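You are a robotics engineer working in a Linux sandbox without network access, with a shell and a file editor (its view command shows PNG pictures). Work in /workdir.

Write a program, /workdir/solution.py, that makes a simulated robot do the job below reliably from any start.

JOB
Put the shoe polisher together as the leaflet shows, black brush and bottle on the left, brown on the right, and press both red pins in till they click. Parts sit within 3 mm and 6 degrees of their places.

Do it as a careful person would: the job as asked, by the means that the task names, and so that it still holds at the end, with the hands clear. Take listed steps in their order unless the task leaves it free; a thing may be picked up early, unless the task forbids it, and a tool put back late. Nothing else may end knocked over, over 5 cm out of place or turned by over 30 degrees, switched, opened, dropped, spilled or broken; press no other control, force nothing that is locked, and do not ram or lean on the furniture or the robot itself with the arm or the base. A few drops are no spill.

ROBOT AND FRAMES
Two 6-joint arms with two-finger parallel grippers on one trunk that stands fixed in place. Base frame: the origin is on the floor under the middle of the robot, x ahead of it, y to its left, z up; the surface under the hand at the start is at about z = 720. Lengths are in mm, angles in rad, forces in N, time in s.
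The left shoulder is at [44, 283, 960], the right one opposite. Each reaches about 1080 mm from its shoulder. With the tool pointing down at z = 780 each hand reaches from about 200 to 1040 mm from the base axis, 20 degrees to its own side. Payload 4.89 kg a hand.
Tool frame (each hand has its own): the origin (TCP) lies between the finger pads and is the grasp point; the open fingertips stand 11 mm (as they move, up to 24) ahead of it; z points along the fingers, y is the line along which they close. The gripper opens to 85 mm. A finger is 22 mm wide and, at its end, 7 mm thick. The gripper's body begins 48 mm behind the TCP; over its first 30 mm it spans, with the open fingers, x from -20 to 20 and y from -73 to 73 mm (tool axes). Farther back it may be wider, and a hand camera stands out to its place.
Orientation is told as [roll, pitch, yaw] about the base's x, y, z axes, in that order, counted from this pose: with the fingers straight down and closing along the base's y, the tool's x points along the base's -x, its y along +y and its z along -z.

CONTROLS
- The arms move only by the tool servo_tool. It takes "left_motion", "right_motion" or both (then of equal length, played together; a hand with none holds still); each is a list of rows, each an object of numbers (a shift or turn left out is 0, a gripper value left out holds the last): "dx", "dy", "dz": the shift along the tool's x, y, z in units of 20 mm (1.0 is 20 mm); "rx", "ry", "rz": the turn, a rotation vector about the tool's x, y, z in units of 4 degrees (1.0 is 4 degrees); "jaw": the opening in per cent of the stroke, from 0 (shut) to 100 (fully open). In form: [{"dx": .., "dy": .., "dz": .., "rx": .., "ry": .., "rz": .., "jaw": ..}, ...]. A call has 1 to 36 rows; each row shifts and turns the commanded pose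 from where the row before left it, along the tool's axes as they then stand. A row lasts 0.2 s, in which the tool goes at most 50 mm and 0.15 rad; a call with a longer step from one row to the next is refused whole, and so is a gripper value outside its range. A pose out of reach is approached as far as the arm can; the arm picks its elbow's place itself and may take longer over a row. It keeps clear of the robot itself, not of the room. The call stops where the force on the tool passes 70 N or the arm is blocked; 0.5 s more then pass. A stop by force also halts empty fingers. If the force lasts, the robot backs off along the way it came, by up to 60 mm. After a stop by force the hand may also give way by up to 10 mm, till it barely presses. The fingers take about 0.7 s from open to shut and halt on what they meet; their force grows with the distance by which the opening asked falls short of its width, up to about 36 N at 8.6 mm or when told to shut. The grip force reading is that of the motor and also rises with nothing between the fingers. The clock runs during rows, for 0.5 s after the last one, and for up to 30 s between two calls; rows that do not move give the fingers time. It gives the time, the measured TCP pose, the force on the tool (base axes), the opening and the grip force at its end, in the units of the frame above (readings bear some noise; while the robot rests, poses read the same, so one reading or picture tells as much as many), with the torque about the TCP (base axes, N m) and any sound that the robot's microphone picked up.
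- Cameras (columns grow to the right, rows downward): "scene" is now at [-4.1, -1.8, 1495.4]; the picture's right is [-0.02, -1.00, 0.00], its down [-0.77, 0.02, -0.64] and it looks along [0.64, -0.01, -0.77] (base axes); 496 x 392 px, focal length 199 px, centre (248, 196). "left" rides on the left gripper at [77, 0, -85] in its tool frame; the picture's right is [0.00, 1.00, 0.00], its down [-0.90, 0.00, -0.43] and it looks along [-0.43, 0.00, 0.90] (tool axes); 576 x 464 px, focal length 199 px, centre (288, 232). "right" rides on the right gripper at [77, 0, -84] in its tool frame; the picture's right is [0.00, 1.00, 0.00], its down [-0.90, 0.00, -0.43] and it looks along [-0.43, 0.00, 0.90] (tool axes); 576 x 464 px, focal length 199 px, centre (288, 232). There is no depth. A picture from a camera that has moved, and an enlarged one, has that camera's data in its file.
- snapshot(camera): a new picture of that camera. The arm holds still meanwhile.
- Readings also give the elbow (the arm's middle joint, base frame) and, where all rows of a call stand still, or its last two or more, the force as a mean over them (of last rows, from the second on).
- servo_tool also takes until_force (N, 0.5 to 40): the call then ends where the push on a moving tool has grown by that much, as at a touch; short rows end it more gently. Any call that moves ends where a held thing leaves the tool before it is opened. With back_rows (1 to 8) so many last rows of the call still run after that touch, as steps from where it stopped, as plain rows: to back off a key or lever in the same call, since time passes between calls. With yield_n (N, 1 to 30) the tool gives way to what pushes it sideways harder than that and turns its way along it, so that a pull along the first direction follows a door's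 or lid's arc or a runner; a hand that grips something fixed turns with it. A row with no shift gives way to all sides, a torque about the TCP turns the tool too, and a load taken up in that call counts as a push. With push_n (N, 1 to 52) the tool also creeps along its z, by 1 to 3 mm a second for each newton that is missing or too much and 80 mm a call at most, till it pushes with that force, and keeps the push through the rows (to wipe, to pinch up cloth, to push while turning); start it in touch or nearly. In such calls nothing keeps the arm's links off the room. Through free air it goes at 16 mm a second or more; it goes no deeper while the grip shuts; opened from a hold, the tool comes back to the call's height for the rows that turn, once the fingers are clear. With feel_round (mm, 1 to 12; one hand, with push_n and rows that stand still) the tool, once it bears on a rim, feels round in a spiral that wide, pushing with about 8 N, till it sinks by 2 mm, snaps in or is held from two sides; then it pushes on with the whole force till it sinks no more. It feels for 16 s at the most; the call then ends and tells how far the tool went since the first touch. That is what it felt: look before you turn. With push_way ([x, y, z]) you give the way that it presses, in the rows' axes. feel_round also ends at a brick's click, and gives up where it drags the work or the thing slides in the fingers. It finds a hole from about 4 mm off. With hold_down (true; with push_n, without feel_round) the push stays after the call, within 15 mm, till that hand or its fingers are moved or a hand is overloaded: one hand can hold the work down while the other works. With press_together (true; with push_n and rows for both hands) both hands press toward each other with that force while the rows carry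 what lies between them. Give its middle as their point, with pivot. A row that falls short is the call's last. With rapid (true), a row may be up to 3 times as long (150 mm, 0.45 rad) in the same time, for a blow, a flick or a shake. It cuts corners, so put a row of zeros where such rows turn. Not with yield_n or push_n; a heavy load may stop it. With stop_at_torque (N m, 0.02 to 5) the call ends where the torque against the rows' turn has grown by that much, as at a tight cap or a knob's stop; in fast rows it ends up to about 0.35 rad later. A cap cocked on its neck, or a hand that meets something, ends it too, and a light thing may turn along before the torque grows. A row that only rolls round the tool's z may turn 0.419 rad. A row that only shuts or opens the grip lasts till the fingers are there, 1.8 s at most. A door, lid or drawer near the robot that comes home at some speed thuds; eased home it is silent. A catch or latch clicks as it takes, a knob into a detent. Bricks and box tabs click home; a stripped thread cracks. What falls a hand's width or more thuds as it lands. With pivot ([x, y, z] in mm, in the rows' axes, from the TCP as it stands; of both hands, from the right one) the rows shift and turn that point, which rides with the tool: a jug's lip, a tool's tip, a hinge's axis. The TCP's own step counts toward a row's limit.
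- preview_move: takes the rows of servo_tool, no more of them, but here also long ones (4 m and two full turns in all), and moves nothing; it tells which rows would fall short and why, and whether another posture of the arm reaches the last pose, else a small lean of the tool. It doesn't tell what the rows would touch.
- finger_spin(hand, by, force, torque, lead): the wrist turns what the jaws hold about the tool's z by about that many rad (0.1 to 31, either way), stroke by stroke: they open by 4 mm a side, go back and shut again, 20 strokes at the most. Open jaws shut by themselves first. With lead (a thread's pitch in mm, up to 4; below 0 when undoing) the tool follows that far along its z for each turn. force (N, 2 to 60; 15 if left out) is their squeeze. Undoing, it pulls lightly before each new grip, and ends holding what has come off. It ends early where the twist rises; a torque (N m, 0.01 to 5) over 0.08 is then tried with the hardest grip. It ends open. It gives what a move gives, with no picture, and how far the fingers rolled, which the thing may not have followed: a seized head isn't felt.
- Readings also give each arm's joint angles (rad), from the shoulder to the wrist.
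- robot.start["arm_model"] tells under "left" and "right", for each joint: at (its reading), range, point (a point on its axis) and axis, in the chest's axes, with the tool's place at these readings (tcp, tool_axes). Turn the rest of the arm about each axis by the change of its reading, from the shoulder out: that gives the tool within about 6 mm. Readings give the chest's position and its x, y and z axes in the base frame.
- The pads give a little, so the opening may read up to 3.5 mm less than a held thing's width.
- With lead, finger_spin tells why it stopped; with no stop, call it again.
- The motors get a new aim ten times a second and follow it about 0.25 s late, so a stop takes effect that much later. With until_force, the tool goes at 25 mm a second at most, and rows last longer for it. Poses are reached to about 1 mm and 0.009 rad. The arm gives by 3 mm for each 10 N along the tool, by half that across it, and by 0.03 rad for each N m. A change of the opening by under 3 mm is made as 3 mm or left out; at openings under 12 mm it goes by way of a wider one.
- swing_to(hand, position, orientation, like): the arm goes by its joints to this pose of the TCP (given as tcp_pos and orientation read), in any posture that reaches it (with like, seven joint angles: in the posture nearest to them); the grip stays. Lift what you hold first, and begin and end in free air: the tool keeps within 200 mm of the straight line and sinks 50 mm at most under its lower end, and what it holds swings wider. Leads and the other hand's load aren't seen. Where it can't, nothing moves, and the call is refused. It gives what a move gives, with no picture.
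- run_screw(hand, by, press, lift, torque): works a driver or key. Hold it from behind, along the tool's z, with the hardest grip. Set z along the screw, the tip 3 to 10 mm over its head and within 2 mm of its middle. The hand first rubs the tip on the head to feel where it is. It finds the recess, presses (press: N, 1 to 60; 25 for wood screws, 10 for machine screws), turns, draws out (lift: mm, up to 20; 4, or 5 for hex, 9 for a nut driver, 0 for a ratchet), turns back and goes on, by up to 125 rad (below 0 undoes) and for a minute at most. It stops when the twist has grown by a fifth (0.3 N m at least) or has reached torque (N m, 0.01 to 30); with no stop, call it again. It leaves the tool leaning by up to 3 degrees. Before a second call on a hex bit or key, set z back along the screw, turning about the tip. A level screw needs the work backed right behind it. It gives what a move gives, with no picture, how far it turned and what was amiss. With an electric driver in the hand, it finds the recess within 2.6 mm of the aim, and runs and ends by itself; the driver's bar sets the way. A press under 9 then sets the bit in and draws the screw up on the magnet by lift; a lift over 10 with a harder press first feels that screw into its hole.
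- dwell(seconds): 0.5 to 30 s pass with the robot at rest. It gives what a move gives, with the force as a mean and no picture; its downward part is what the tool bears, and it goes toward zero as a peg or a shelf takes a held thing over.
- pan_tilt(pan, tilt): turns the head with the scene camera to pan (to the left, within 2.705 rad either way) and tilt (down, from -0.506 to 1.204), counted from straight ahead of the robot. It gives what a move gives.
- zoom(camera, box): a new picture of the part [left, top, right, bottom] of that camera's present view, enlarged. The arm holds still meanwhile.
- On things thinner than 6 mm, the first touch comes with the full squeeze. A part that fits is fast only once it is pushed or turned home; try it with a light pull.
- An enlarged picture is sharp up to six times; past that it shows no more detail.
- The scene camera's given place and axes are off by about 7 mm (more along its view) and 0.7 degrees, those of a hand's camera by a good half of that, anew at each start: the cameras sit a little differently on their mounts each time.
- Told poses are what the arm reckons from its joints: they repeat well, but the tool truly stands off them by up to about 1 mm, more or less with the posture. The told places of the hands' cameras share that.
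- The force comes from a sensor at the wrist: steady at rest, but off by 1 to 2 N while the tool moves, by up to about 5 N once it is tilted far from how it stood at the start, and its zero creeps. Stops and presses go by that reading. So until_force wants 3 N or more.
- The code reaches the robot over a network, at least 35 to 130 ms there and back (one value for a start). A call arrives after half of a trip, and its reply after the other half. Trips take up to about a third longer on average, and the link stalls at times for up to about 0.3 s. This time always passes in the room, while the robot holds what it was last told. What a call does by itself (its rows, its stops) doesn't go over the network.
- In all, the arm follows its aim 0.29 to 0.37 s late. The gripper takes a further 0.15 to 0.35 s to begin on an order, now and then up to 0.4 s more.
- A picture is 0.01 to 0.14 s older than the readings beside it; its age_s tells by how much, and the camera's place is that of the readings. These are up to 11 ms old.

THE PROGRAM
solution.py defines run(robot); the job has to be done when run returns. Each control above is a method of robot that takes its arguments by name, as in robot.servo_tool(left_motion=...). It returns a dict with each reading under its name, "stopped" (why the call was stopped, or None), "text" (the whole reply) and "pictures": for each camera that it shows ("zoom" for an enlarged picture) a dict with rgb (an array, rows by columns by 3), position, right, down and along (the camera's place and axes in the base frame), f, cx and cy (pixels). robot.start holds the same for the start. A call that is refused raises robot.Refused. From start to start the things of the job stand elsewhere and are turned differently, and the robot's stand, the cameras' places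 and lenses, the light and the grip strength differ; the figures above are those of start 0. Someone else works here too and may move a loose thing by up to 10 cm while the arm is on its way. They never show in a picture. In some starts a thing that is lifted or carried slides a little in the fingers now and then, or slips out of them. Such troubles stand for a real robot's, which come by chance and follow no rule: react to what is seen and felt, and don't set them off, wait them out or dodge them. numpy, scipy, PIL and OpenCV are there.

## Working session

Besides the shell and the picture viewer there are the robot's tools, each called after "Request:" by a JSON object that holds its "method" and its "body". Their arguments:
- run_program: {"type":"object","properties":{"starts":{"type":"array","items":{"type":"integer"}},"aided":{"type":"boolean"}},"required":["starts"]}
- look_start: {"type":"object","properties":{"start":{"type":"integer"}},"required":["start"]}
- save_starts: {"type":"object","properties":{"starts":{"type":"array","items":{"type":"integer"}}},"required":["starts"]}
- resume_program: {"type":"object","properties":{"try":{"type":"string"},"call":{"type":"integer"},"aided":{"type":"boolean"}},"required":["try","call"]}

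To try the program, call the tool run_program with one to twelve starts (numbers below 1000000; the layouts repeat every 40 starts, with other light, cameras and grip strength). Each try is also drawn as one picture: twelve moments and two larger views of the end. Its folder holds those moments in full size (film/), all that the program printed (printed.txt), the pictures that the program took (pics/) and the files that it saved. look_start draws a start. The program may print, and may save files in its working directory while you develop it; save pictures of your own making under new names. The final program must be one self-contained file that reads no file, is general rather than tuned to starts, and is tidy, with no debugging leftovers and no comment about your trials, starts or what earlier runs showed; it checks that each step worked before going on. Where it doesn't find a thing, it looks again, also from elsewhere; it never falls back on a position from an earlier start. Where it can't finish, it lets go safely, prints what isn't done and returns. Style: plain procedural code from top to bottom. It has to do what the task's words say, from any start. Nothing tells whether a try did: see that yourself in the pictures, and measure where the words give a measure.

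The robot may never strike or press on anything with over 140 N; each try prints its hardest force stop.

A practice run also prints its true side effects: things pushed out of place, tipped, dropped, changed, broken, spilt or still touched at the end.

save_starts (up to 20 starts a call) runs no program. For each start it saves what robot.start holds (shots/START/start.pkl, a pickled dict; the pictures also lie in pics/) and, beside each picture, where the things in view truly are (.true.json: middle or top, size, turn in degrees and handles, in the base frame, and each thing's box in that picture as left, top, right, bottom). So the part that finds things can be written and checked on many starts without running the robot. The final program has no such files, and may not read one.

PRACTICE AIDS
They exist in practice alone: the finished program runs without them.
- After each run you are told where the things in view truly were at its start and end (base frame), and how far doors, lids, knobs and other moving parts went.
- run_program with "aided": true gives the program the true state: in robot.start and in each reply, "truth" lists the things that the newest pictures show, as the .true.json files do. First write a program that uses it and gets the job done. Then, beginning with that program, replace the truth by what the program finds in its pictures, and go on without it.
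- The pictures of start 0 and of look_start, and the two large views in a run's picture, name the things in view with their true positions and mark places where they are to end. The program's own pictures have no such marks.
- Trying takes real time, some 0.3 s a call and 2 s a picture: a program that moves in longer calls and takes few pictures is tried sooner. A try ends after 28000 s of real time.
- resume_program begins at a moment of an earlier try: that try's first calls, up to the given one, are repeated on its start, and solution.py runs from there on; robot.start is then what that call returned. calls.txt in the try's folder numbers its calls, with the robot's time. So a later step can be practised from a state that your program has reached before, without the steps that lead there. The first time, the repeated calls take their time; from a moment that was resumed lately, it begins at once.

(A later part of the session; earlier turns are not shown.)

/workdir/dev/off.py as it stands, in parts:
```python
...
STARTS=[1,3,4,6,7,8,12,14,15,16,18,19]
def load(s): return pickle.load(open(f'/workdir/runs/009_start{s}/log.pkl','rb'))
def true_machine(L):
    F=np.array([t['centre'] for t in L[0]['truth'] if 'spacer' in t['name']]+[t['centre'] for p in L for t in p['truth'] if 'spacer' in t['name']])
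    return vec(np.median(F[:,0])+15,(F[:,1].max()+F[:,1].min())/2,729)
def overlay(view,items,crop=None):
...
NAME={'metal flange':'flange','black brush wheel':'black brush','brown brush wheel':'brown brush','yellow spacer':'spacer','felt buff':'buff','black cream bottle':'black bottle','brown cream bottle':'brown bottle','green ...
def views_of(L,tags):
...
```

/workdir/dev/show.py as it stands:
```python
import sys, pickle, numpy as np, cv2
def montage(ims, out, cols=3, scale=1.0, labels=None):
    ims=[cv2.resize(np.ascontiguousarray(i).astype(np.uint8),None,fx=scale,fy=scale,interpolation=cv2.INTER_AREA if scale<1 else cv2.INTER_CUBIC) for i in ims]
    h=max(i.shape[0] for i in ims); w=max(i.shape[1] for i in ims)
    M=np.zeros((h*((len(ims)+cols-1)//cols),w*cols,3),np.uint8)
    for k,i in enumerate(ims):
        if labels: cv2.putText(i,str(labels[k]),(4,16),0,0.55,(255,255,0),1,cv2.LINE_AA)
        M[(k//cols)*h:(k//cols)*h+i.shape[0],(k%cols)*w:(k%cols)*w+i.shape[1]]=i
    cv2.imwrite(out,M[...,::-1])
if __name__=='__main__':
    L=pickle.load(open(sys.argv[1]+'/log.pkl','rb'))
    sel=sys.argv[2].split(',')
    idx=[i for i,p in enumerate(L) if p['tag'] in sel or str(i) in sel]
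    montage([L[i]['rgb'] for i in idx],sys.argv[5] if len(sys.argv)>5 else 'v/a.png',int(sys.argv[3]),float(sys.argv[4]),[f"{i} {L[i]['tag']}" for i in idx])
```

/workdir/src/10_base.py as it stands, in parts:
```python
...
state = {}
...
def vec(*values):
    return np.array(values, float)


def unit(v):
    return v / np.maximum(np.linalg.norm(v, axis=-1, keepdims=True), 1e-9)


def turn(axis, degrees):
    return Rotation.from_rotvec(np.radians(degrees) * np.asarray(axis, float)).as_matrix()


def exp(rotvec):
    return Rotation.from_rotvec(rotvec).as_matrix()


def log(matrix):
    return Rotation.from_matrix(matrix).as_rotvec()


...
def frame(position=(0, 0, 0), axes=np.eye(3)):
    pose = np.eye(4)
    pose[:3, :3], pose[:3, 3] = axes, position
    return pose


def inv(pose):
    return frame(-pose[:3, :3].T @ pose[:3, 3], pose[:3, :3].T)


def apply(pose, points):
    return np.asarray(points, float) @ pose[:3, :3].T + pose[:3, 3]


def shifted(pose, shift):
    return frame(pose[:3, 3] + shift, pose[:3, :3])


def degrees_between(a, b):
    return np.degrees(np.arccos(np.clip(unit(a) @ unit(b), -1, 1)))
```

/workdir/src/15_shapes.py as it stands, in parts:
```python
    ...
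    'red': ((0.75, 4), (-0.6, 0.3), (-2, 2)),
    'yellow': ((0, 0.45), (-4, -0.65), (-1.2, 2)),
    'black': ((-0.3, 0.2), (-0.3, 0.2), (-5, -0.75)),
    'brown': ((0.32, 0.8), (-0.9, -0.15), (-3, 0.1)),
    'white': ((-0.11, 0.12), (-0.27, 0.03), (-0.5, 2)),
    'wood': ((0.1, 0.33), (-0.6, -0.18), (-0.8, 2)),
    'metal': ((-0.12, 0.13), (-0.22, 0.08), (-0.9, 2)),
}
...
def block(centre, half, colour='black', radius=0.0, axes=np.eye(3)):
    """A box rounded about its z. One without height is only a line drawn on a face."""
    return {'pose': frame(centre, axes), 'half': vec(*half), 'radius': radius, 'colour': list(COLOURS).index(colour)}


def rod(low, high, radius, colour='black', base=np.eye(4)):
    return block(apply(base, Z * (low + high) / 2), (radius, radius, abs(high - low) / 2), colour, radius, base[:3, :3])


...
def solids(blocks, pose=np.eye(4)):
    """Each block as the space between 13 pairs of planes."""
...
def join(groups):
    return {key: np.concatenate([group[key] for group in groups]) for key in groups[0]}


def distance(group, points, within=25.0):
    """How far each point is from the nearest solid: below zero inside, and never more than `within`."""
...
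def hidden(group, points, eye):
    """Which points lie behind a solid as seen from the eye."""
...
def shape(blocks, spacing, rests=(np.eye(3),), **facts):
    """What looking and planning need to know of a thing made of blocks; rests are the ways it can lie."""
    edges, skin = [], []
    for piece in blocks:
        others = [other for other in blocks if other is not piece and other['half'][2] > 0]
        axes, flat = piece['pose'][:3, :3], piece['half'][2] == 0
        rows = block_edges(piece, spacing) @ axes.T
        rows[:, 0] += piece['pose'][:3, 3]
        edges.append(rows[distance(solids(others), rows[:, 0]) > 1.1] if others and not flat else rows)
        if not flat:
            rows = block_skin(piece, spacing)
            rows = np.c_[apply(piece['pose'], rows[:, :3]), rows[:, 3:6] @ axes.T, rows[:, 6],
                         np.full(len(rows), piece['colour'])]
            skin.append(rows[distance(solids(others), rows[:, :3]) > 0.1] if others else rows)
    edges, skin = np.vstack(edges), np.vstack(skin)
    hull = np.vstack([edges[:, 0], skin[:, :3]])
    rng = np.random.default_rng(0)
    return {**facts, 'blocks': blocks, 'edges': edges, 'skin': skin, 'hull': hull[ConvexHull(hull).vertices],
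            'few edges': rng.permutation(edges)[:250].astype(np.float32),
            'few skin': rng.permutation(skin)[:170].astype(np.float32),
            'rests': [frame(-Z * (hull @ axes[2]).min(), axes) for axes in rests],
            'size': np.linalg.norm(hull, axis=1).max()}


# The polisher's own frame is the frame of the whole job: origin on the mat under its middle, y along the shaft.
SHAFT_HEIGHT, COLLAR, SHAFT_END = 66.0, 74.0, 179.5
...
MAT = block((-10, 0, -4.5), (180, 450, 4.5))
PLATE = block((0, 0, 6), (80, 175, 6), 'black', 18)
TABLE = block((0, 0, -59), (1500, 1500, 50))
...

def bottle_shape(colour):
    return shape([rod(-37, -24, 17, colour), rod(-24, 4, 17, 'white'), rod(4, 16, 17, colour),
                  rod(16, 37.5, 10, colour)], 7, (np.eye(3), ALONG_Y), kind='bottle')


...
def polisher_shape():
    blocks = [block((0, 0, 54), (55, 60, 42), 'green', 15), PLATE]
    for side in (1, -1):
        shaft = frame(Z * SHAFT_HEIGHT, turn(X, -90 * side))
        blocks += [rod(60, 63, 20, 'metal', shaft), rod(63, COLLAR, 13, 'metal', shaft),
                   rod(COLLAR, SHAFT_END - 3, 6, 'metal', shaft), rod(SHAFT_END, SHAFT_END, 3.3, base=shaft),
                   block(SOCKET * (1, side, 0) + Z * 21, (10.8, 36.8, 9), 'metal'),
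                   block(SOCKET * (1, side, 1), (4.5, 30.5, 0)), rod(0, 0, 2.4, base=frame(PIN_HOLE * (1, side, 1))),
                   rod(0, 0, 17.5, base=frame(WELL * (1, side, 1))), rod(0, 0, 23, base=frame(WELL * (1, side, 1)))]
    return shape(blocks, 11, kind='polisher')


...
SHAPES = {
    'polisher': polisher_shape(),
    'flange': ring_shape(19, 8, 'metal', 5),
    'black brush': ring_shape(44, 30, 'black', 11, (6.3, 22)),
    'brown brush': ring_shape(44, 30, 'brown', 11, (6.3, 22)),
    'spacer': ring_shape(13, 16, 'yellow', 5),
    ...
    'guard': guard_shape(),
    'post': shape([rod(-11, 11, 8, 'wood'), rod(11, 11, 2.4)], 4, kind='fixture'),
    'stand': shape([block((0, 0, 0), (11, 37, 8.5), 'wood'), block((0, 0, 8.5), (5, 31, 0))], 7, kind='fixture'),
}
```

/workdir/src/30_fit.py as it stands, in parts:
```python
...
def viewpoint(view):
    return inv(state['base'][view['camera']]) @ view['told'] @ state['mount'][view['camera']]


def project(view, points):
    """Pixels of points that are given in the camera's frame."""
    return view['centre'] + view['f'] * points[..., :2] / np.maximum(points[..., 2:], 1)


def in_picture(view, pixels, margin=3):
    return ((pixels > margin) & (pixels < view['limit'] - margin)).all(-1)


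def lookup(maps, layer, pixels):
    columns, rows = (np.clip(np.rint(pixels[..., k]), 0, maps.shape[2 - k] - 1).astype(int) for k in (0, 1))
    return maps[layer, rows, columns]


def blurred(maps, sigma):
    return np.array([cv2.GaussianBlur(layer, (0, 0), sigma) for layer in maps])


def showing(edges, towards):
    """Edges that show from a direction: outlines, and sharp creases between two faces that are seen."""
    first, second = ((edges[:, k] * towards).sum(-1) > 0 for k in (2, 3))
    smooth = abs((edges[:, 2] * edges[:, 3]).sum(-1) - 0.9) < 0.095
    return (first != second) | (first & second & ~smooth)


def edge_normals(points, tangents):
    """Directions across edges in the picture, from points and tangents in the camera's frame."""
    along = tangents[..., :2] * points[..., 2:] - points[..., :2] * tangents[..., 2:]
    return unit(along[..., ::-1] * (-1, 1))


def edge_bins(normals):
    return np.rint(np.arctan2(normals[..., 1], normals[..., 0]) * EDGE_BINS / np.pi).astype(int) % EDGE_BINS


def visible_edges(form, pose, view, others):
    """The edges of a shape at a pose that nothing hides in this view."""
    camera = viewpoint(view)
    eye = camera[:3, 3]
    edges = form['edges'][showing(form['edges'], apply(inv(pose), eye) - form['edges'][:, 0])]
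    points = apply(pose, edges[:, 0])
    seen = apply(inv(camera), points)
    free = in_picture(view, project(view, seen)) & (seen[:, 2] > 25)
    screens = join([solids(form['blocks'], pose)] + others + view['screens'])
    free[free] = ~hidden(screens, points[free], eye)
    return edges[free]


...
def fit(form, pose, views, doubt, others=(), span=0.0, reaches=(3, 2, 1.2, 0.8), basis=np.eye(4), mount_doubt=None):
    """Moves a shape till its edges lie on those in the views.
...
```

View /workdir/v/a.png

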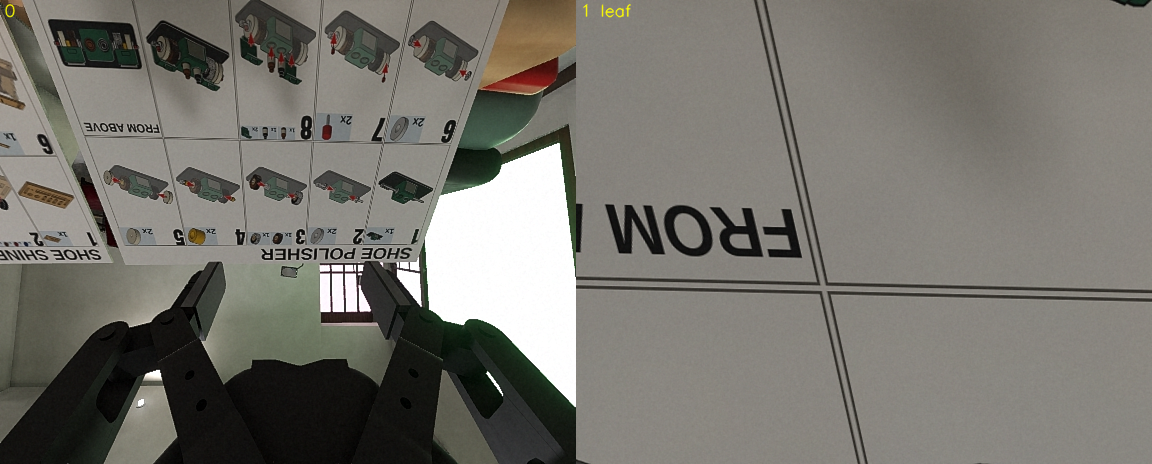

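```bash
cd /workdir && python3 - <<'E'
p='/workdir/src/15_shapes.py'; s=open(p).read()
s=s.replace("'metal': ((-0.12, 0.13), (-0.22, 0.08), (-0.9, 2)),","'metal': ((-0.12, 0.13), (-0.22, 0.08), (-0.5, 2)),")
s=s.replace("'yellow': ((0, 0.45), (-4, -0.65), (-1.2, 2)),","'yellow': ((-0.05, 0.45), (-4, -0.55), (-1.2, 2)),")
s=s.replace("return shape(blocks, 11, kind='polisher')","return shape(blocks, 11, kind='polisher', sway=40)")
s=s.replace("""    'post': shape([rod(-11, 11, 8, 'wood'), rod(11, 11, 2.4)], 4, kind='fixture'),
    'stand': shape([block((0, 0, 0), (11, 37, 8.5), 'wood'), block((0, 0, 8.5), (5, 31, 0))], 7, kind='fixture'),
""","""    'post': shape([rod(-11, 11, 7.5, 'wood'), rod(11, 11, 2.4)], 4, kind='fixture'),
    'stand': shape([block((0, 0, 0), (10.5, 36.5, 8), 'wood'), block((0, 0, 8), (4.7, 30.7, 0))], 7, kind='fixture'),
    'leaflet': shape([block((0, 0, 0), (141, 210, 1.5), 'white')], 24, (turn(Y, -70),), kind='fixture', sway=20),
""")
s=s.replace("return {**facts, 'blocks'","return {'sway': 180, **facts, 'blocks'")
s=s.replace('''def bottle_shape(''','''def cradle(form, pose):
    """The wooden frame round the foot of a ring that stands on its rim, as a list of solids."""
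    if form['kind'] != 'ring' or abs(pose[2, 2]) > 0.5 or pose[2, 3] > form['radius'] + 5:
        return []
    ahead = unit(np.cross(pose[:3, 2], Z))
    half = (min(form['radius'] + 4.5, 36), form['thickness'] / 2 + 6, 3.5 + form['radius'] / 12)
    return [solids([block((*pose[:2, 3], half[2]), half, axes=np.c_[ahead, np.cross(Z, ahead), Z])])]


def bottle_shape(''')
open(p,'w').write(s)
E
cat > src/35_search.py <<'E'
# ---------------------------------------------------------------- searching

FAIR, SURE = 0.5, 0.68


def over(piece, points):
    return (abs(points[..., :2] - piece['pose'][:2, 3]) < piece['half'][:2]).all(-1)


def ground(points):
    """The height of what lies under points: the polisher's plate, the mat or the table."""
    return np.where(over(PLATE, points), 12.0, np.where(over(MAT, points), 0.0, -9.0))


def sharpness(view, point):
    """Pixels for each mm at a point, or 0 where the view doesn't hold it."""
    camera = viewpoint(view)
    seen = apply(inv(camera), point)
    covered = view['screens'] and hidden(join(view['screens']), point[None], camera[:3, 3])[0]
    return view['f'] / seen[2] if seen[2] > 25 and in_picture(view, project(view, seen)) and not covered else 0.0


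def open_pixels(view, others):
    """Where in a view no known thing is; what is flat doesn't count."""
    mask = np.ones(view['edges'].shape[1:], np.uint8)
    into = inv(viewpoint(view))
    for group in others + view['screens']:
        for corners in group['corners'][group['corners'][..., 2].max(1) > 15]:
            seen = apply(into, corners)
            if (seen[:, 2] > 8).sum() > 2:
                pixels = np.clip(project(view, seen[seen[:, 2] > 8]), -8000, 8000)
                cv2.fillConvexPoly(mask, cv2.convexHull(np.rint(pixels).astype(np.int32)), 0)
    return mask.astype(np.float32)


def evidence(form, view, others, spot):
    """A view's colours and edges round a spot, without the known things, at two scales that suit the shape."""
    into = inv(viewpoint(view))
    seen = apply(into, spot)
    size = form['size'] * view['f'] / max(seen[2], 60)
    low, high = (np.clip(project(view, seen) + sign * 3 * size, 0, view['limit'] - 8).astype(int) for sign in (-1, 1))
    window = np.s_[low[1]:high[1] + 8, low[0]:high[0] + 8]
    mask, shrink = open_pixels(view, others)[window], min(1.0, 45 / size)
    colours, edges = (np.array([cv2.resize(layer[window] * mask, None, fx=shrink, fy=shrink, interpolation=cv2.INTER_AREA)
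                                for layer in layers]) for layers in (view['colours'], view['edges']))
    scales = []
    for sigma in (max(0.09 * size * shrink, 1.3), max(0.03 * size * shrink, 0.8)):
        lines = blurred(edges, sigma)
        lines = np.clip((lines - 0.6 * lines.mean(0)) * (1 + sigma), 0, 1)
        scales.append([np.pad(maps, ((0, 0), (1, 1), (1, 1))) for maps in (blurred(colours, sigma), lines)])
    return {'into': into, 'f': view['f'] * shrink, 'centre': (view['centre'] - low + 0.5) * shrink + 0.5, 'scales': scales}


def rate(form, poses, clues, scale):
    """How well a shape at each of many poses explains the colours and edges."""
    skin, edges = form['few skin'], form['few edges']
    total = np.zeros(len(poses))
    for clue in clues:
        colours, lines = clue['scales'][scale]
        placed = (clue['into'] @ poses).astype(np.float32)
        axes, origins = placed[:, :3, :3].transpose(0, 2, 1), placed[:, None, :3, 3]
        eyes = -(origins @ placed[:, :3, :3])
        facing = np.maximum((unit(eyes[:, 0]) @ skin[:, 3:6].T), 0) * skin[:, 6]
        shades = lookup(colours, skin[:, 7].astype(int), project(clue, skin[:, :3] @ axes + origins))
        total += (facing * shades).sum(1) / (0.5 * facing.sum(1) + skin[:, 6].sum() / 8)
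        which, edge = np.nonzero(showing(edges, eyes[:, 0]))
        seen, tangents = ((edges[:, k] @ axes)[which, edge] for k in (0, 1))
        seen += origins[which, 0]
        hits = lookup(lines, edge_bins(edge_normals(seen, tangents)), project(clue, seen))
        total += 2 * np.bincount(which, hits, len(poses)) / np.maximum(np.bincount(which, None, len(poses)), 1)
    return total / len(clues)


def jostle(poses, mm, degrees, rng):
    """Copies of poses, each shifted and turned at random; mm and degrees are the spreads along x, y, z."""
    moved = poses.copy()
    moved[:, :3, 3] += rng.normal(0, 1, (len(poses), 3)) * mm
    moved[:, :3, :3] = exp(np.radians(rng.normal(0, 1, (len(poses), 3)) * degrees)) @ poses[:, :3, :3]
    return moved


def best_poses(form, spot, clues, rng):
    """The poses near a spot that explain the views best: many tries, of which the better ones are refined."""
    size, count, leans = form['size'], 900, form['kind'] == 'guard'
    floor = 0.0 if form['kind'] == 'polisher' else ground(spot)
    tries = []
    for rest in form['rests']:
        poses = np.tile(shifted(rest, vec(*spot[:2], floor)), (count, 1, 1))
        poses[:, :3, :3] = exp(np.radians(form['sway']) * rng.uniform(-1, 1, (count, 1)) * Z) @ rest[:3, :3]
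        poses = jostle(poses, vec(0.25, 0.25, 0) * size, 0, rng)
        if leans:
            poses[::2] = jostle(poses[::2], 0, vec(18, 18, 0), rng)
            poses[::2, 2, 3] = floor - (poses[::2, 2, :3] @ form['hull'].T).min(1)
        tries.append(poses[np.argsort(-rate(form, poses, clues, 0))[:40 // len(form['rests'])]])
    poses = np.vstack(tries)
    for stage, spread in enumerate((1, 1, 0.7, 0.7, 0.5, 0.5, 0.35, 0.25, 0.2, 0.12, 0.08)):
        free = leans or stage > 5 and form['kind'] in ('ring', 'pin')
        brood = jostle(np.repeat(poses, 24, 0), spread * size * vec(0.12, 0.12, 0.08 * free),
                       spread * vec(7 * free, 7 * free, min(12, form['sway'] / 6)), rng).reshape(-1, 24, 4, 4)
        brood[:, 0] = poses
        scores = rate(form, brood.reshape(-1, 4, 4), clues, int(stage > 5)).reshape(-1, 24)
        order = np.argsort(-scores.max(1))[:max(int(0.75 * len(poses)), 4)]
        poses = brood[order, scores[order].argmax(1)]
    return poses[:2]


def colour_marks(form, pose, views, others):
    """The share of a shape's visible skin that has its colour, and of the space just round it that hasn't."""
    skin = form['few skin']
    points, normals = apply(pose, skin[:, :3]), skin[:, 3:6] @ pose[:3, :3].T
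    screens = others + cradle(form, pose) + [solids([TABLE])]
    inside, outside, witnesses = np.full(2, 1e-6), np.full(2, 1e-6), 0
    for view in views:
        camera = viewpoint(view)
        weights = np.maximum((unit(camera[:3, 3] - points) * normals).sum(1), 0) * skin[:, 6]
        seen = apply(inv(camera), points)
        pixels = project(view, seen)
        free = in_picture(view, pixels) & (seen[:, 2] > 25) & (weights > 0)
        free[free] = ~hidden(join(screens + view['screens']), points[free], camera[:3, 3])
        shades = (lookup(view['colours'], skin[free, 7].astype(int), pixels[free]) + 1) / 2
        inside += weights[free] @ shades, weights[free].sum()
        if weights[free].sum() > 0.25 * weights.sum():
            witnesses += 1
            contour = cv2.convexHull(project(view, apply(inv(camera) @ pose, form['hull'])).astype(np.float32))[:, 0]
            contour = np.linspace(contour, np.roll(contour, 1, 0), 4, endpoint=False)
            lengths = np.linalg.norm(contour[1] - contour[0], axis=1) / np.ptp(contour[0], axis=0).max()
            spokes = contour - pixels.mean(0)
            halo = contour + 0.15 * spokes + 2 * unit(spokes)
            weights = lengths * in_picture(view, halo) * lookup(open_pixels(view, others)[None], 0, halo)
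            outside += (weights * (1 - lookup(view['colours'], form['blocks'][0]['colour'], halo)) / 2).sum(), weights.sum()
    return (inside[0] / inside[1], outside[0] / outside[1]) if witnesses >= min(2, len(views)) else (0.0, 0.0)


def settle(form, pose, views, others, doubt, span=0.0, basis=np.eye(4)):
    """Fits a shape from a rough pose; returns the pose and a mark from 0 to 1 for how well it fits."""
    reach = np.clip(form['size'] / 12, 2, 4)
    pose, support, _ = fit(form, pose, views, doubt, others + cradle(form, pose), span,
                           (reach, reach, 0.7 * reach, 1.2, 0.9), basis)
    inside, outside = colour_marks(form, pose, views, others)
    return pose, float(np.sqrt(support * inside * outside))


def colour_votes(form, views, others, spots):
    """For a grid of spots, how much more the views show the shape's colour there than round about."""
    votes = np.zeros(spots.shape[:2])
    maps = []
    for view in views:
        mask = open_pixels(view, others)
        sigma = 0.2 * form['size'] * view['f'] / max(np.linalg.norm(viewpoint(view)[:3, 3] - spots, axis=2).min(), 150)
        maps.append(blurred([mask * (view['colours'][form['blocks'][0]['colour']] + 1) / 2, mask], np.clip(sigma, 1, 14)))
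    for rest in form['rests'][:2]:
        points = spots + (ground(spots) + rest[2, 3])[..., None] * Z
        sums = np.zeros((2, *votes.shape))
        for view, pair in zip(views, maps):
            seen = apply(inv(viewpoint(view)), points)
            pixels = project(view, seen)
            sums += [lookup(pair, k, pixels) * in_picture(view, pixels) * (seen[..., 2] > 25) for k in (0, 1)]
        votes = np.maximum(votes, sums[0] / (sums[1] + 0.7))
    return votes - 0.8 * cv2.GaussianBlur(votes, (0, 0), 6)


def seek(form, views, others, low, high, count=1):
    """Looks for things of one shape between two corners on the table; returns (pose, mark), the best first."""
    rng = np.random.default_rng(len(views))
    step = max(form['size'] / 4, 4.0)
    spots = np.stack(np.meshgrid(np.arange(low[0], high[0], step), np.arange(low[1], high[1], step), 0.0), -1)[:, :, 0]
    untried = np.ones(spots.shape[:2], bool)
    found, known = [], list(others)
    votes = colour_votes(form, views, known, spots)
    for _ in range(2 * count + 3):
        peak = np.unravel_index((votes * untried).argmax(), votes.shape)
        if votes[peak] * untried[peak] < 0.07 or sum(mark > SURE for _, mark in found) >= count:
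            break
        untried &= np.linalg.norm(spots - spots[peak], axis=2) > form['size']
        spot = spots[peak] + form['rests'][0][:3, 3]
        near = sorted((view for view in views if sharpness(view, spot)), key=lambda view: -sharpness(view, spot))[:4]
        if not near:
            continue
        tries = best_poses(form, spot, [evidence(form, view, known, spot) for view in near], rng)
        pose, mark = max((settle(form, pose, near, known, (4, 4, 4, 6, 6, 6)) for pose in tries), key=lambda pair: pair[1])
        points = apply(pose, form['few skin'][:, :3])
        clash = known and (distance(join(known), points) < 0.5).mean() > 0.25
        lowest = points[:, 2].min()
        state.get('trace', []).append((spot.round(), round(votes[peak], 2), pose[:3, 3].round(), round(mark, 2), clash, round(lowest)))
        if mark > FAIR and not clash and -14 < lowest < 30:
            found.append((pose, mark))
            known.append(solids(form['blocks'], pose))
            votes = colour_votes(form, views, known, spots)
    return sorted(found, key=lambda pair: -pair[1])[:count]


E
python3 - <<'E'
p='/workdir/src/30_fit.py'; s=open(p).read()
s=s.replace('''def showing(edges, towards):
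    """Edges that show from a direction: outlines, and sharp creases between two faces that are seen."""
    first, second = ((edges[:, k] * towards).sum(-1) > 0 for k in (2, 3))''','''def showing(edges, eyes):
    """Edges that show from an eye: outlines, and sharp creases between two faces that are seen."""
    first, second = (eyes @ edges[:, k].T > (edges[:, k] * edges[:, 0]).sum(1) for k in (2, 3))''')
s=s.replace("showing(form['edges'], apply(inv(pose), eye) - form['edges'][:, 0])","showing(form['edges'], apply(inv(pose), eye))")
open(p,'w').write(s)
E
cat > dev/t_survey.py <<'E'
exec(open('/workdir/dev/off.py').read())
cv2.setNumThreads(1)
CAL=pickle.load(open('/workdir/dev/cal.pkl','rb')); ims=[]; verbose='-v' in sys.argv
for s in [int(a) for a in sys.argv[1:] if a[0]!='-']:
    L=load(s); M=true_machine(L); state.update(base=CAL[s][0],mount=CAL[s][1]); t=time.time()
    T={(NAME.get(t['name']),tuple(t['centre'])):t for p in L for t in p['truth']}
    state['base']['scene']=frame((700,0,729)); state['mount']['scene']=np.eye(4)
    S=views_of(L,['scene']); R=seek(SHAPES['polisher'],S,[],(-300,-350),(300,350))
    if not R: print(s,'no polisher'); continue
    state['base']['scene']=state['base']['scene']@R[0][0]
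    print(s,'polisher',round(R[0][1],2),state['base']['scene'][:3,3]-M,np.degrees(log(R[0][0][:3,:3])))
    V=views_of(L,['wide']); others=[solids(SHAPES['polisher']['blocks'])]; items=[]; out=''
    for n,c in (('leaflet',2),('guard',2),('buff',2),('black brush',1),('brown brush',1),('black bottle',1),('brown bottle',1),('spacer',2),('pin',2),('flange',4),('post',2),('stand',2)):
        state['trace']=[]
        R=seek(SHAPES[n],V+(S if n=='leaflet' else []),others,*{'leaflet':((200,-600),(450,400)),'guard':((-215,-560),(260,520)),'pin':((-215,-560),(235,520))}.get(n,((-180,-440),(165,440))),c); out+=f' |{n[:7]}'+('' if len(R)==c else ' MISSING')
        if verbose: print(n,*state['trace'],sep='\n   ')
        for pose,mark in R:
            c=apply(pose,Z*-10 if n=='pin' else Z*0); tt=[(np.linalg.norm(vec(*k[1])-M-c),v['tilt']) for k,v in T.items() if k[0]==n] 
            e,tilt=min(tt) if tt else (0,0); ti=degrees_between(pose[:3,2],Z)
            out+=f" {mark:.2f}"+(f"(e{e:.0f} t{ti:.0f}/{tilt} {pose[:3,3].round()})" if e>3 or (tt and abs(abs(ti-90)-abs(tilt-90))>6) or n=='leaflet' else '')
            others.append(solids(SHAPES[n]['blocks'],pose)); items.append((SHAPES[n],pose))
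    print(out,f'{time.time()-t:.0f}s')
    ims+=[overlay(v,items) for v in V]
montage(ims[:6],'/workdir/v/a.png',3,1)
E
export OMP_NUM_THREADS=1; python3 dev/t_survey.py 4 1 3 6 7 8 > /tmp/a.txt & python3 dev/t_survey.py 12 14 15 16 18 19 > /tmp/b.txt; wait; cat /tmp/a.txt /tmp/b.txt
```

```text
4 no polisher
1 polisher 0.5 [ 3.71 12.98 -7.19] [-0.07  0.6   0.61]
 |leaflet 0.73(e0 t67/0 [288. 112. 125.]) 0.65(e0 t67/0 [ 320. -346.  125.]) |guard 0.80 0.78 |buff 0.84 0.83 |black b 0.64 |brown b 0.65 |black b 0.75 |brown b 0.78 |spacer 0.75 0.71 |pin 0.63 0.62 |flange 0.72 0.69 0.68 0.63 |post 0.62 0.60 |stand MISSING 20s
3 no polisher
6 no polisher
7 no polisher
8 no polisher
12 polisher 0.53 [15.3  14.39 -3.03] [ 0.47 -0.4   0.33]
 |leaflet MISSING 0.63(e0 t69/0 [ 315. -310.  127.]) |guard 0.79 0.70 |buff 0.85 0.82 |black b 0.62 |brown b 0.63 |black b 0.70 |brown b 0.74 |spacer 0.71 0.69 |pin 0.64 0.60 |flange 0.70 0.68 0.64 0.64 |post 0.67 0.65 |stand MISSING 0.60 19s
14 no polisher
15 polisher 0.52 [ 4.99  3.79 -3.44] [-0.55 -0.13  0.13]
 |leaflet 0.79(e0 t65/0 [316.  97. 123.]) 0.71(e0 t67/0 [ 319. -338.  126.]) |guard 0.88 0.76 |buff 0.87 0.85 |black b 0.62 |brown b 0.62 |black b 0.71 |brown b 0.76 |spacer 0.72 0.70 |pin 0.69 0.64 |flange 0.69 0.67 0.66 0.65 |post 0.64 0.60 |stand MISSING 19s
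16 no polisher
18 no polisher
19 no polisher
```

```bash
cd /workdir && python3 - <<'E'
p='/workdir/src/15_shapes.py'; s=open(p).read()
s=s.replace("    'brown': ((0.32","    'grey': ((-0.12, 0.12), (-0.15, 0.09), (-2.5, 0.1)),\n    'brown': ((0.32").replace("(80, 175, 6), 'black', 18)","(80, 175, 6), 'grey', 18)")
open(p,'w').write(s)
E
cat > /tmp/t.py <<'E'
exec(open('/workdir/dev/off.py').read())
CAL=pickle.load(open('/workdir/dev/cal.pkl','rb')); ims=[]; D=[]
for s in STARTS:
    L=load(s); M=true_machine(L); state.update(base=CAL[s][0],mount=CAL[s][1]); t=time.time()
    state['base']['scene']=frame((700,0,729)); state['mount']['scene']=np.eye(4); state['trace']=[]
    S=views_of(L,['scene']); R=seek(SHAPES['polisher'],S,[],(-300,-350),(300,350))
    if not R: print(s,state['trace']); continue
    state['base']['scene']=state['base']['scene']@R[0][0]
    print(s,'polisher',round(R[0][1],2),state['base']['scene'][:3,3]-M,np.degrees(log(R[0][0][:3,:3])),round(time.time()-t))
    if s in (1,4,14,15):
        V=views_of(L,['wide']); O=[solids(SHAPES['polisher']['blocks'])]
        R=seek(SHAPES['leaflet'],V+S,O,(200,-600),(450,400),2)
        for pose,m in R:
            o=[]
            for l in (139,141,143,145,147,148.5):
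                f=shape([block((0,0,0),(l,210,1.5),'white')],12); p,sup,_=fit(f,pose,V+S,(5,5,5,3,3,3),O,0,(8,5,3,2,1))
                o.append((l,round(float(sup),2),round(degrees_between(p[:3,2],Z)),round(apply(p,f['hull'])[:,2].min()),round(apply(p,f['hull'])[:,2].max())))
            print(o)
        ims+=[overlay(v,[(SHAPES['leaflet'],p) for p,m in R]) for v in S+V[1:3]]
montage(ims[:6],'/workdir/v/a.png',3,1)
E
python3 /tmp/t.py
```

```text
1 polisher 0.74 [ 3.93 13.03 -7.4 ] [-0.07  0.58  0.61] 0
[(139, 0.85, 62, -6, 242), (141, 0.85, 62, -6, 245), (143, 0.73, 64, -6, 255), (145, 0.78, 62, -11, 246), (147, 0.74, 62, -11, 251), (148.5, 0.76, 62, -11, 254)]
[(139, 0.87, 60, -5, 237), (141, 0.86, 60, -5, 241), (143, 0.86, 60, -5, 244), (145, 0.71, 60, -10, 243), (147, 0.72, 60, -10, 247), (148.5, 0.71, 60, -10, 249)]
3 polisher 0.71 [-9.92 -0.22 -9.15] [ 0.43  0.92 -0.14] 0
4 polisher 0.69 [  3.3   -6.58 -11.16] [-0.33  0.34 -0.64] 0
[(139, 0.45, 72, -15, 255), (141, 0.47, 70, -12, 256), (143, 0.49, 71, -16, 259), (145, 0.48, 72, -17, 259), (147, 0.47, 71, -16, 263), (148.5, 0.45, 71, -17, 265)]
6 polisher 0.74 [-5.33 -0.2  -2.43] [-0.23  0.6  -0.4 ] 0
7 polisher 0.63 [-12.19  -3.38   1.84] [ 0.71  1.29 -2.17] 0
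8 polisher 0.73 [15.52 -8.18 -3.83] [-0.49 -0.63 -1.05] 0
12 polisher 0.77 [14.73 14.44 -2.38] [ 0.44 -0.37  0.27] 0
14 polisher 0.68 [ 7.84 11.75 -0.41] [-0.32  0.78  0.52] 0
[(139, 0.78, 61, -6, 241), (141, 0.73, 65, -17, 250), (143, 0.64, 70, -17, 256), (145, 0.67, 65, -22, 255), (147, 0.57, 69, -20, 257), (148.5, 0.57, 70, -20, 261)]
[(139, 0.67, 63, -6, 245), (141, 0.7, 61, -6, 244), (143, 0.67, 62, -6, 251), (145, 0.52, 64, -9, 255), (147, 0.55, 62, -11, 253), (148.5, 0.52, 63, -11, 257)]
15 polisher 0.71 [ 5.81  3.84 -4.16] [-0.56 -0.21  0.13] 0
[(139, 0.83, 60, -5, 239), (141, 0.83, 60, -5, 242), (143, 0.83, 60, -5, 246), (145, 0.71, 64, -11, 258), (147, 0.72, 62, -10, 252), (148.5, 0.72, 62, -11, 253)]
[(139, 0.72, 68, -5, 255), (141, 0.69, 68, -6, 260), (143, 0.7, 68, -6, 263), (145, 0.67, 68, -14, 261), (147, 0.79, 63, -11, 254), (148.5, 0.77, 65, -12, 260)]
16 polisher 0.68 [  3.36 -23.51  -2.08] [-0.54  0.88 -1.37] 0
18 polisher 0.68 [ -3.26 -10.5   -3.89] [-0.06 -0.08 -1.37] 0
19 polisher 0.69 [11.08 13.12 -0.86] [0.32 0.87 0.31] 0
```

View /workdir/v/a.png

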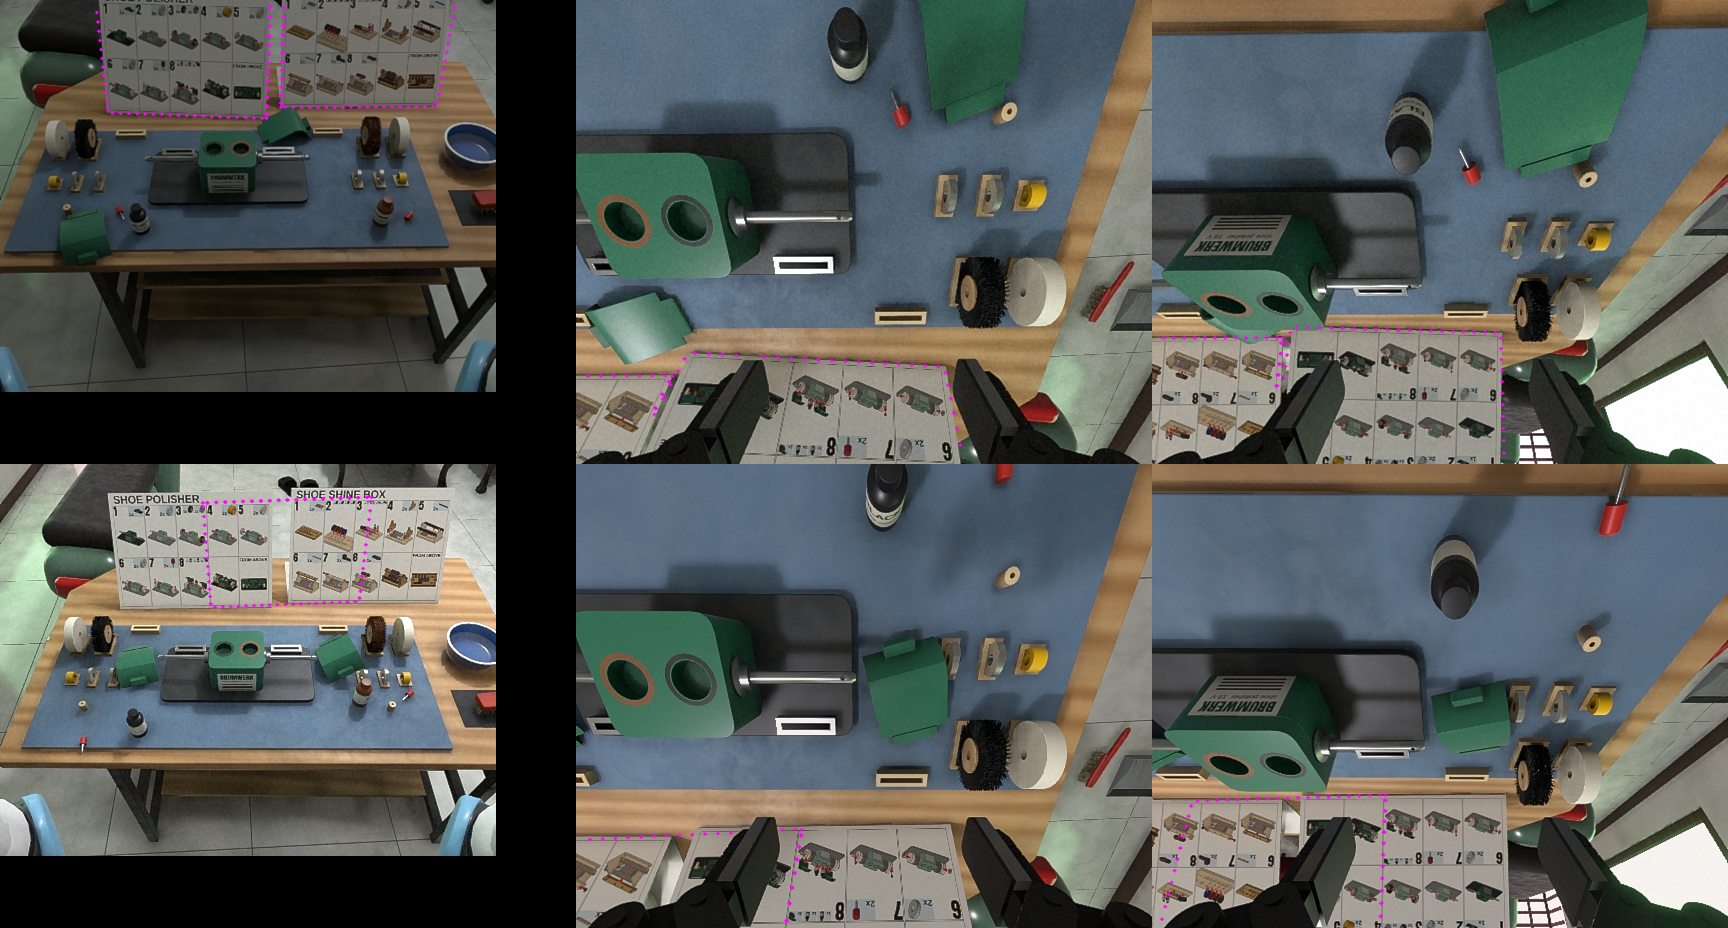

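```bash
cd /workdir && sed -i "s/(141, 210, 1.5), 'white')\], 24, (turn(Y, -70),)/(152, 210, 1.5), 'white')], 24, (turn(Y, -60),)/" src/15_shapes.py && export OMP_NUM_THREADS=1; python3 dev/t_survey.py 4 1 3 6 7 8 > /tmp/a.txt & python3 dev/t_survey.py 12 14 15 16 18 19 > /tmp/b.txt; wait; cat /tmp/a.txt /tmp/b.txt | grep -v polisher
```

```text
 |leaflet 0.78(e0 t60/0 [317. 123. 127.]) 0.70(e0 t59/0 [ 344. -344.  124.]) |guard 0.83 0.80 |buff 0.85 0.84 |black b 0.64 |brown b 0.60 |black b 0.72 |brown b 0.73 |spacer 0.70 0.70 |pin 0.65 0.56 |flange 0.67 0.65 0.62 0.59 |post 0.66 0.65 |stand MISSING 21s
 |leaflet 0.72(e0 t59/0 [309. 112. 125.]) 0.68(e0 t60/0 [ 340. -344.  127.]) |guard 0.80 0.78 |buff 0.84 0.83 |black b 0.64 |brown b 0.65 |black b 0.75 |brown b 0.78 |spacer 0.75 0.71 |pin 0.63 0.62 |flange 0.72 0.69 0.68 0.63 |post 0.62 0.60 |stand MISSING 21s
 |leaflet 0.80(e0 t60/0 [341. 102. 128.]) 0.73(e0 t60/0 [ 339. -345.  128.]) |guard 0.80 0.74 |buff 0.85 0.83 |black b 0.57 |brown b 0.58 |black b MISSING |brown b 0.73 |spacer 0.80 0.63 |pin 0.65 0.54 |flange 0.67 0.66 0.64 0.59 |post 0.74 0.64 |stand MISSING 18s
 |leaflet 0.72(e0 t58/0 [ 342. -199.  125.]) 0.59(e0 t61/0 [326. 147. 125.]) |guard 0.78 0.73 |buff 0.85 0.82 |black b 0.60 |brown b 0.61 |black b 0.75 |brown b 0.71 |spacer 0.72 0.69 |pin 0.56 0.55(e12 t175/90 [-127. -470.   -6.]) |flange 0.67 0.66 0.66 0.65 |post 0.61 0.61 |stand MISSING 0.63 20s
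 |leaflet 0.61(e0 t60/0 [335. -96. 123.]) 0.57(e0 t59/0 [360. 310. 123.]) |guard 0.86 0.73 |buff 0.88 0.80 |black b 0.65 |brown b 0.55 |black b MISSING |brown b 0.73 |spacer 0.70 0.69 |pin 0.58 0.56 |flange 0.70 0.69 0.66 0.63 |post 0.65 0.56 |stand MISSING 19s
 |leaflet 0.84(e0 t60/0 [327. 130. 126.]) 0.65(e0 t60/0 [ 336. -176.  124.]) |guard 0.80 0.76 |buff 0.85 0.61 |black b 0.64 |brown b 0.63 |black b MISSING |brown b 0.76 |spacer 0.73 0.71 |pin 0.64 0.62 |flange 0.64 0.64 0.61 0.59 |post 0.61 0.59 |stand MISSING 20s
 |leaflet 0.75(e0 t61/0 [340. 109. 125.]) 0.68(e0 t60/0 [ 336. -258.  124.]) |guard 0.70 0.67(e10 t63/48 [230.  81.  14.]) |buff 0.85 0.81 |black b 0.62 |brown b 0.65 |black b 0.70 |brown b 0.74 |spacer 0.71 0.69 |pin 0.64 0.60 |flange 0.70 0.68 0.64 0.64 |post 0.67 0.65 |stand MISSING 0.60 22s
 |leaflet MISSING |guard 0.87 0.82 |buff 0.86 0.84 |black b 0.65 |brown b 0.61 |black b MISSING |brown b 0.75 |spacer 0.73 0.70 |pin 0.63 0.61 |flange 0.72 0.69 0.66 0.65 |post 0.68 0.61 |stand MISSING 0.63 21s
 |leaflet 0.80(e0 t60/0 [332.  98. 127.]) 0.75(e0 t60/0 [ 340. -345.  128.]) |guard 0.88 0.76 |buff 0.87 0.85 |black b 0.62 |brown b 0.62 |black b 0.71 |brown b 0.76 |spacer 0.72 0.70 |pin 0.69 0.64 |flange 0.69 0.67 0.66 0.65 |post 0.64 0.60 |stand MISSING 19s
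 |leaflet 0.74(e0 t59/0 [283. 179. 125.]) 0.50(e0 t62/0 [ 331. -173.  124.]) |guard 0.83 0.73 |buff 0.82 0.71 |black b 0.53 |brown b 0.60 |black b 0.68 |brown b 0.72 |spacer 0.73 0.70 |pin 0.58 0.56 |flange MISSING 0.70 0.62 |post 0.62 0.62 |stand MISSING 0.53 19s
 |leaflet 0.87(e0 t60/0 [334. 105. 123.]) 0.67(e0 t59/0 [ 339. -149.  123.]) |guard 0.81 0.74 |buff 0.84 0.76 |black b 0.60 |brown b 0.55 |black b MISSING |brown b 0.68 |spacer 0.67 0.66 |pin 0.59 0.53 |flange 0.66 0.65 0.65 0.61 |post 0.64 0.64 |stand MISSING 19s
 |leaflet 0.76(e0 t57/0 [344. 116. 121.]) 0.61(e0 t58/0 [ 355. -349.  123.]) |guard 0.71 0.70 |buff 0.84 0.81 |black b 0.63 |brown b 0.57 |black b 0.72 |brown b 0.73 |spacer 0.72 0.63 |pin 0.70 0.59 |flange 0.71 0.65 0.64 0.60 |post 0.65 0.64 |stand MISSING 19s
```

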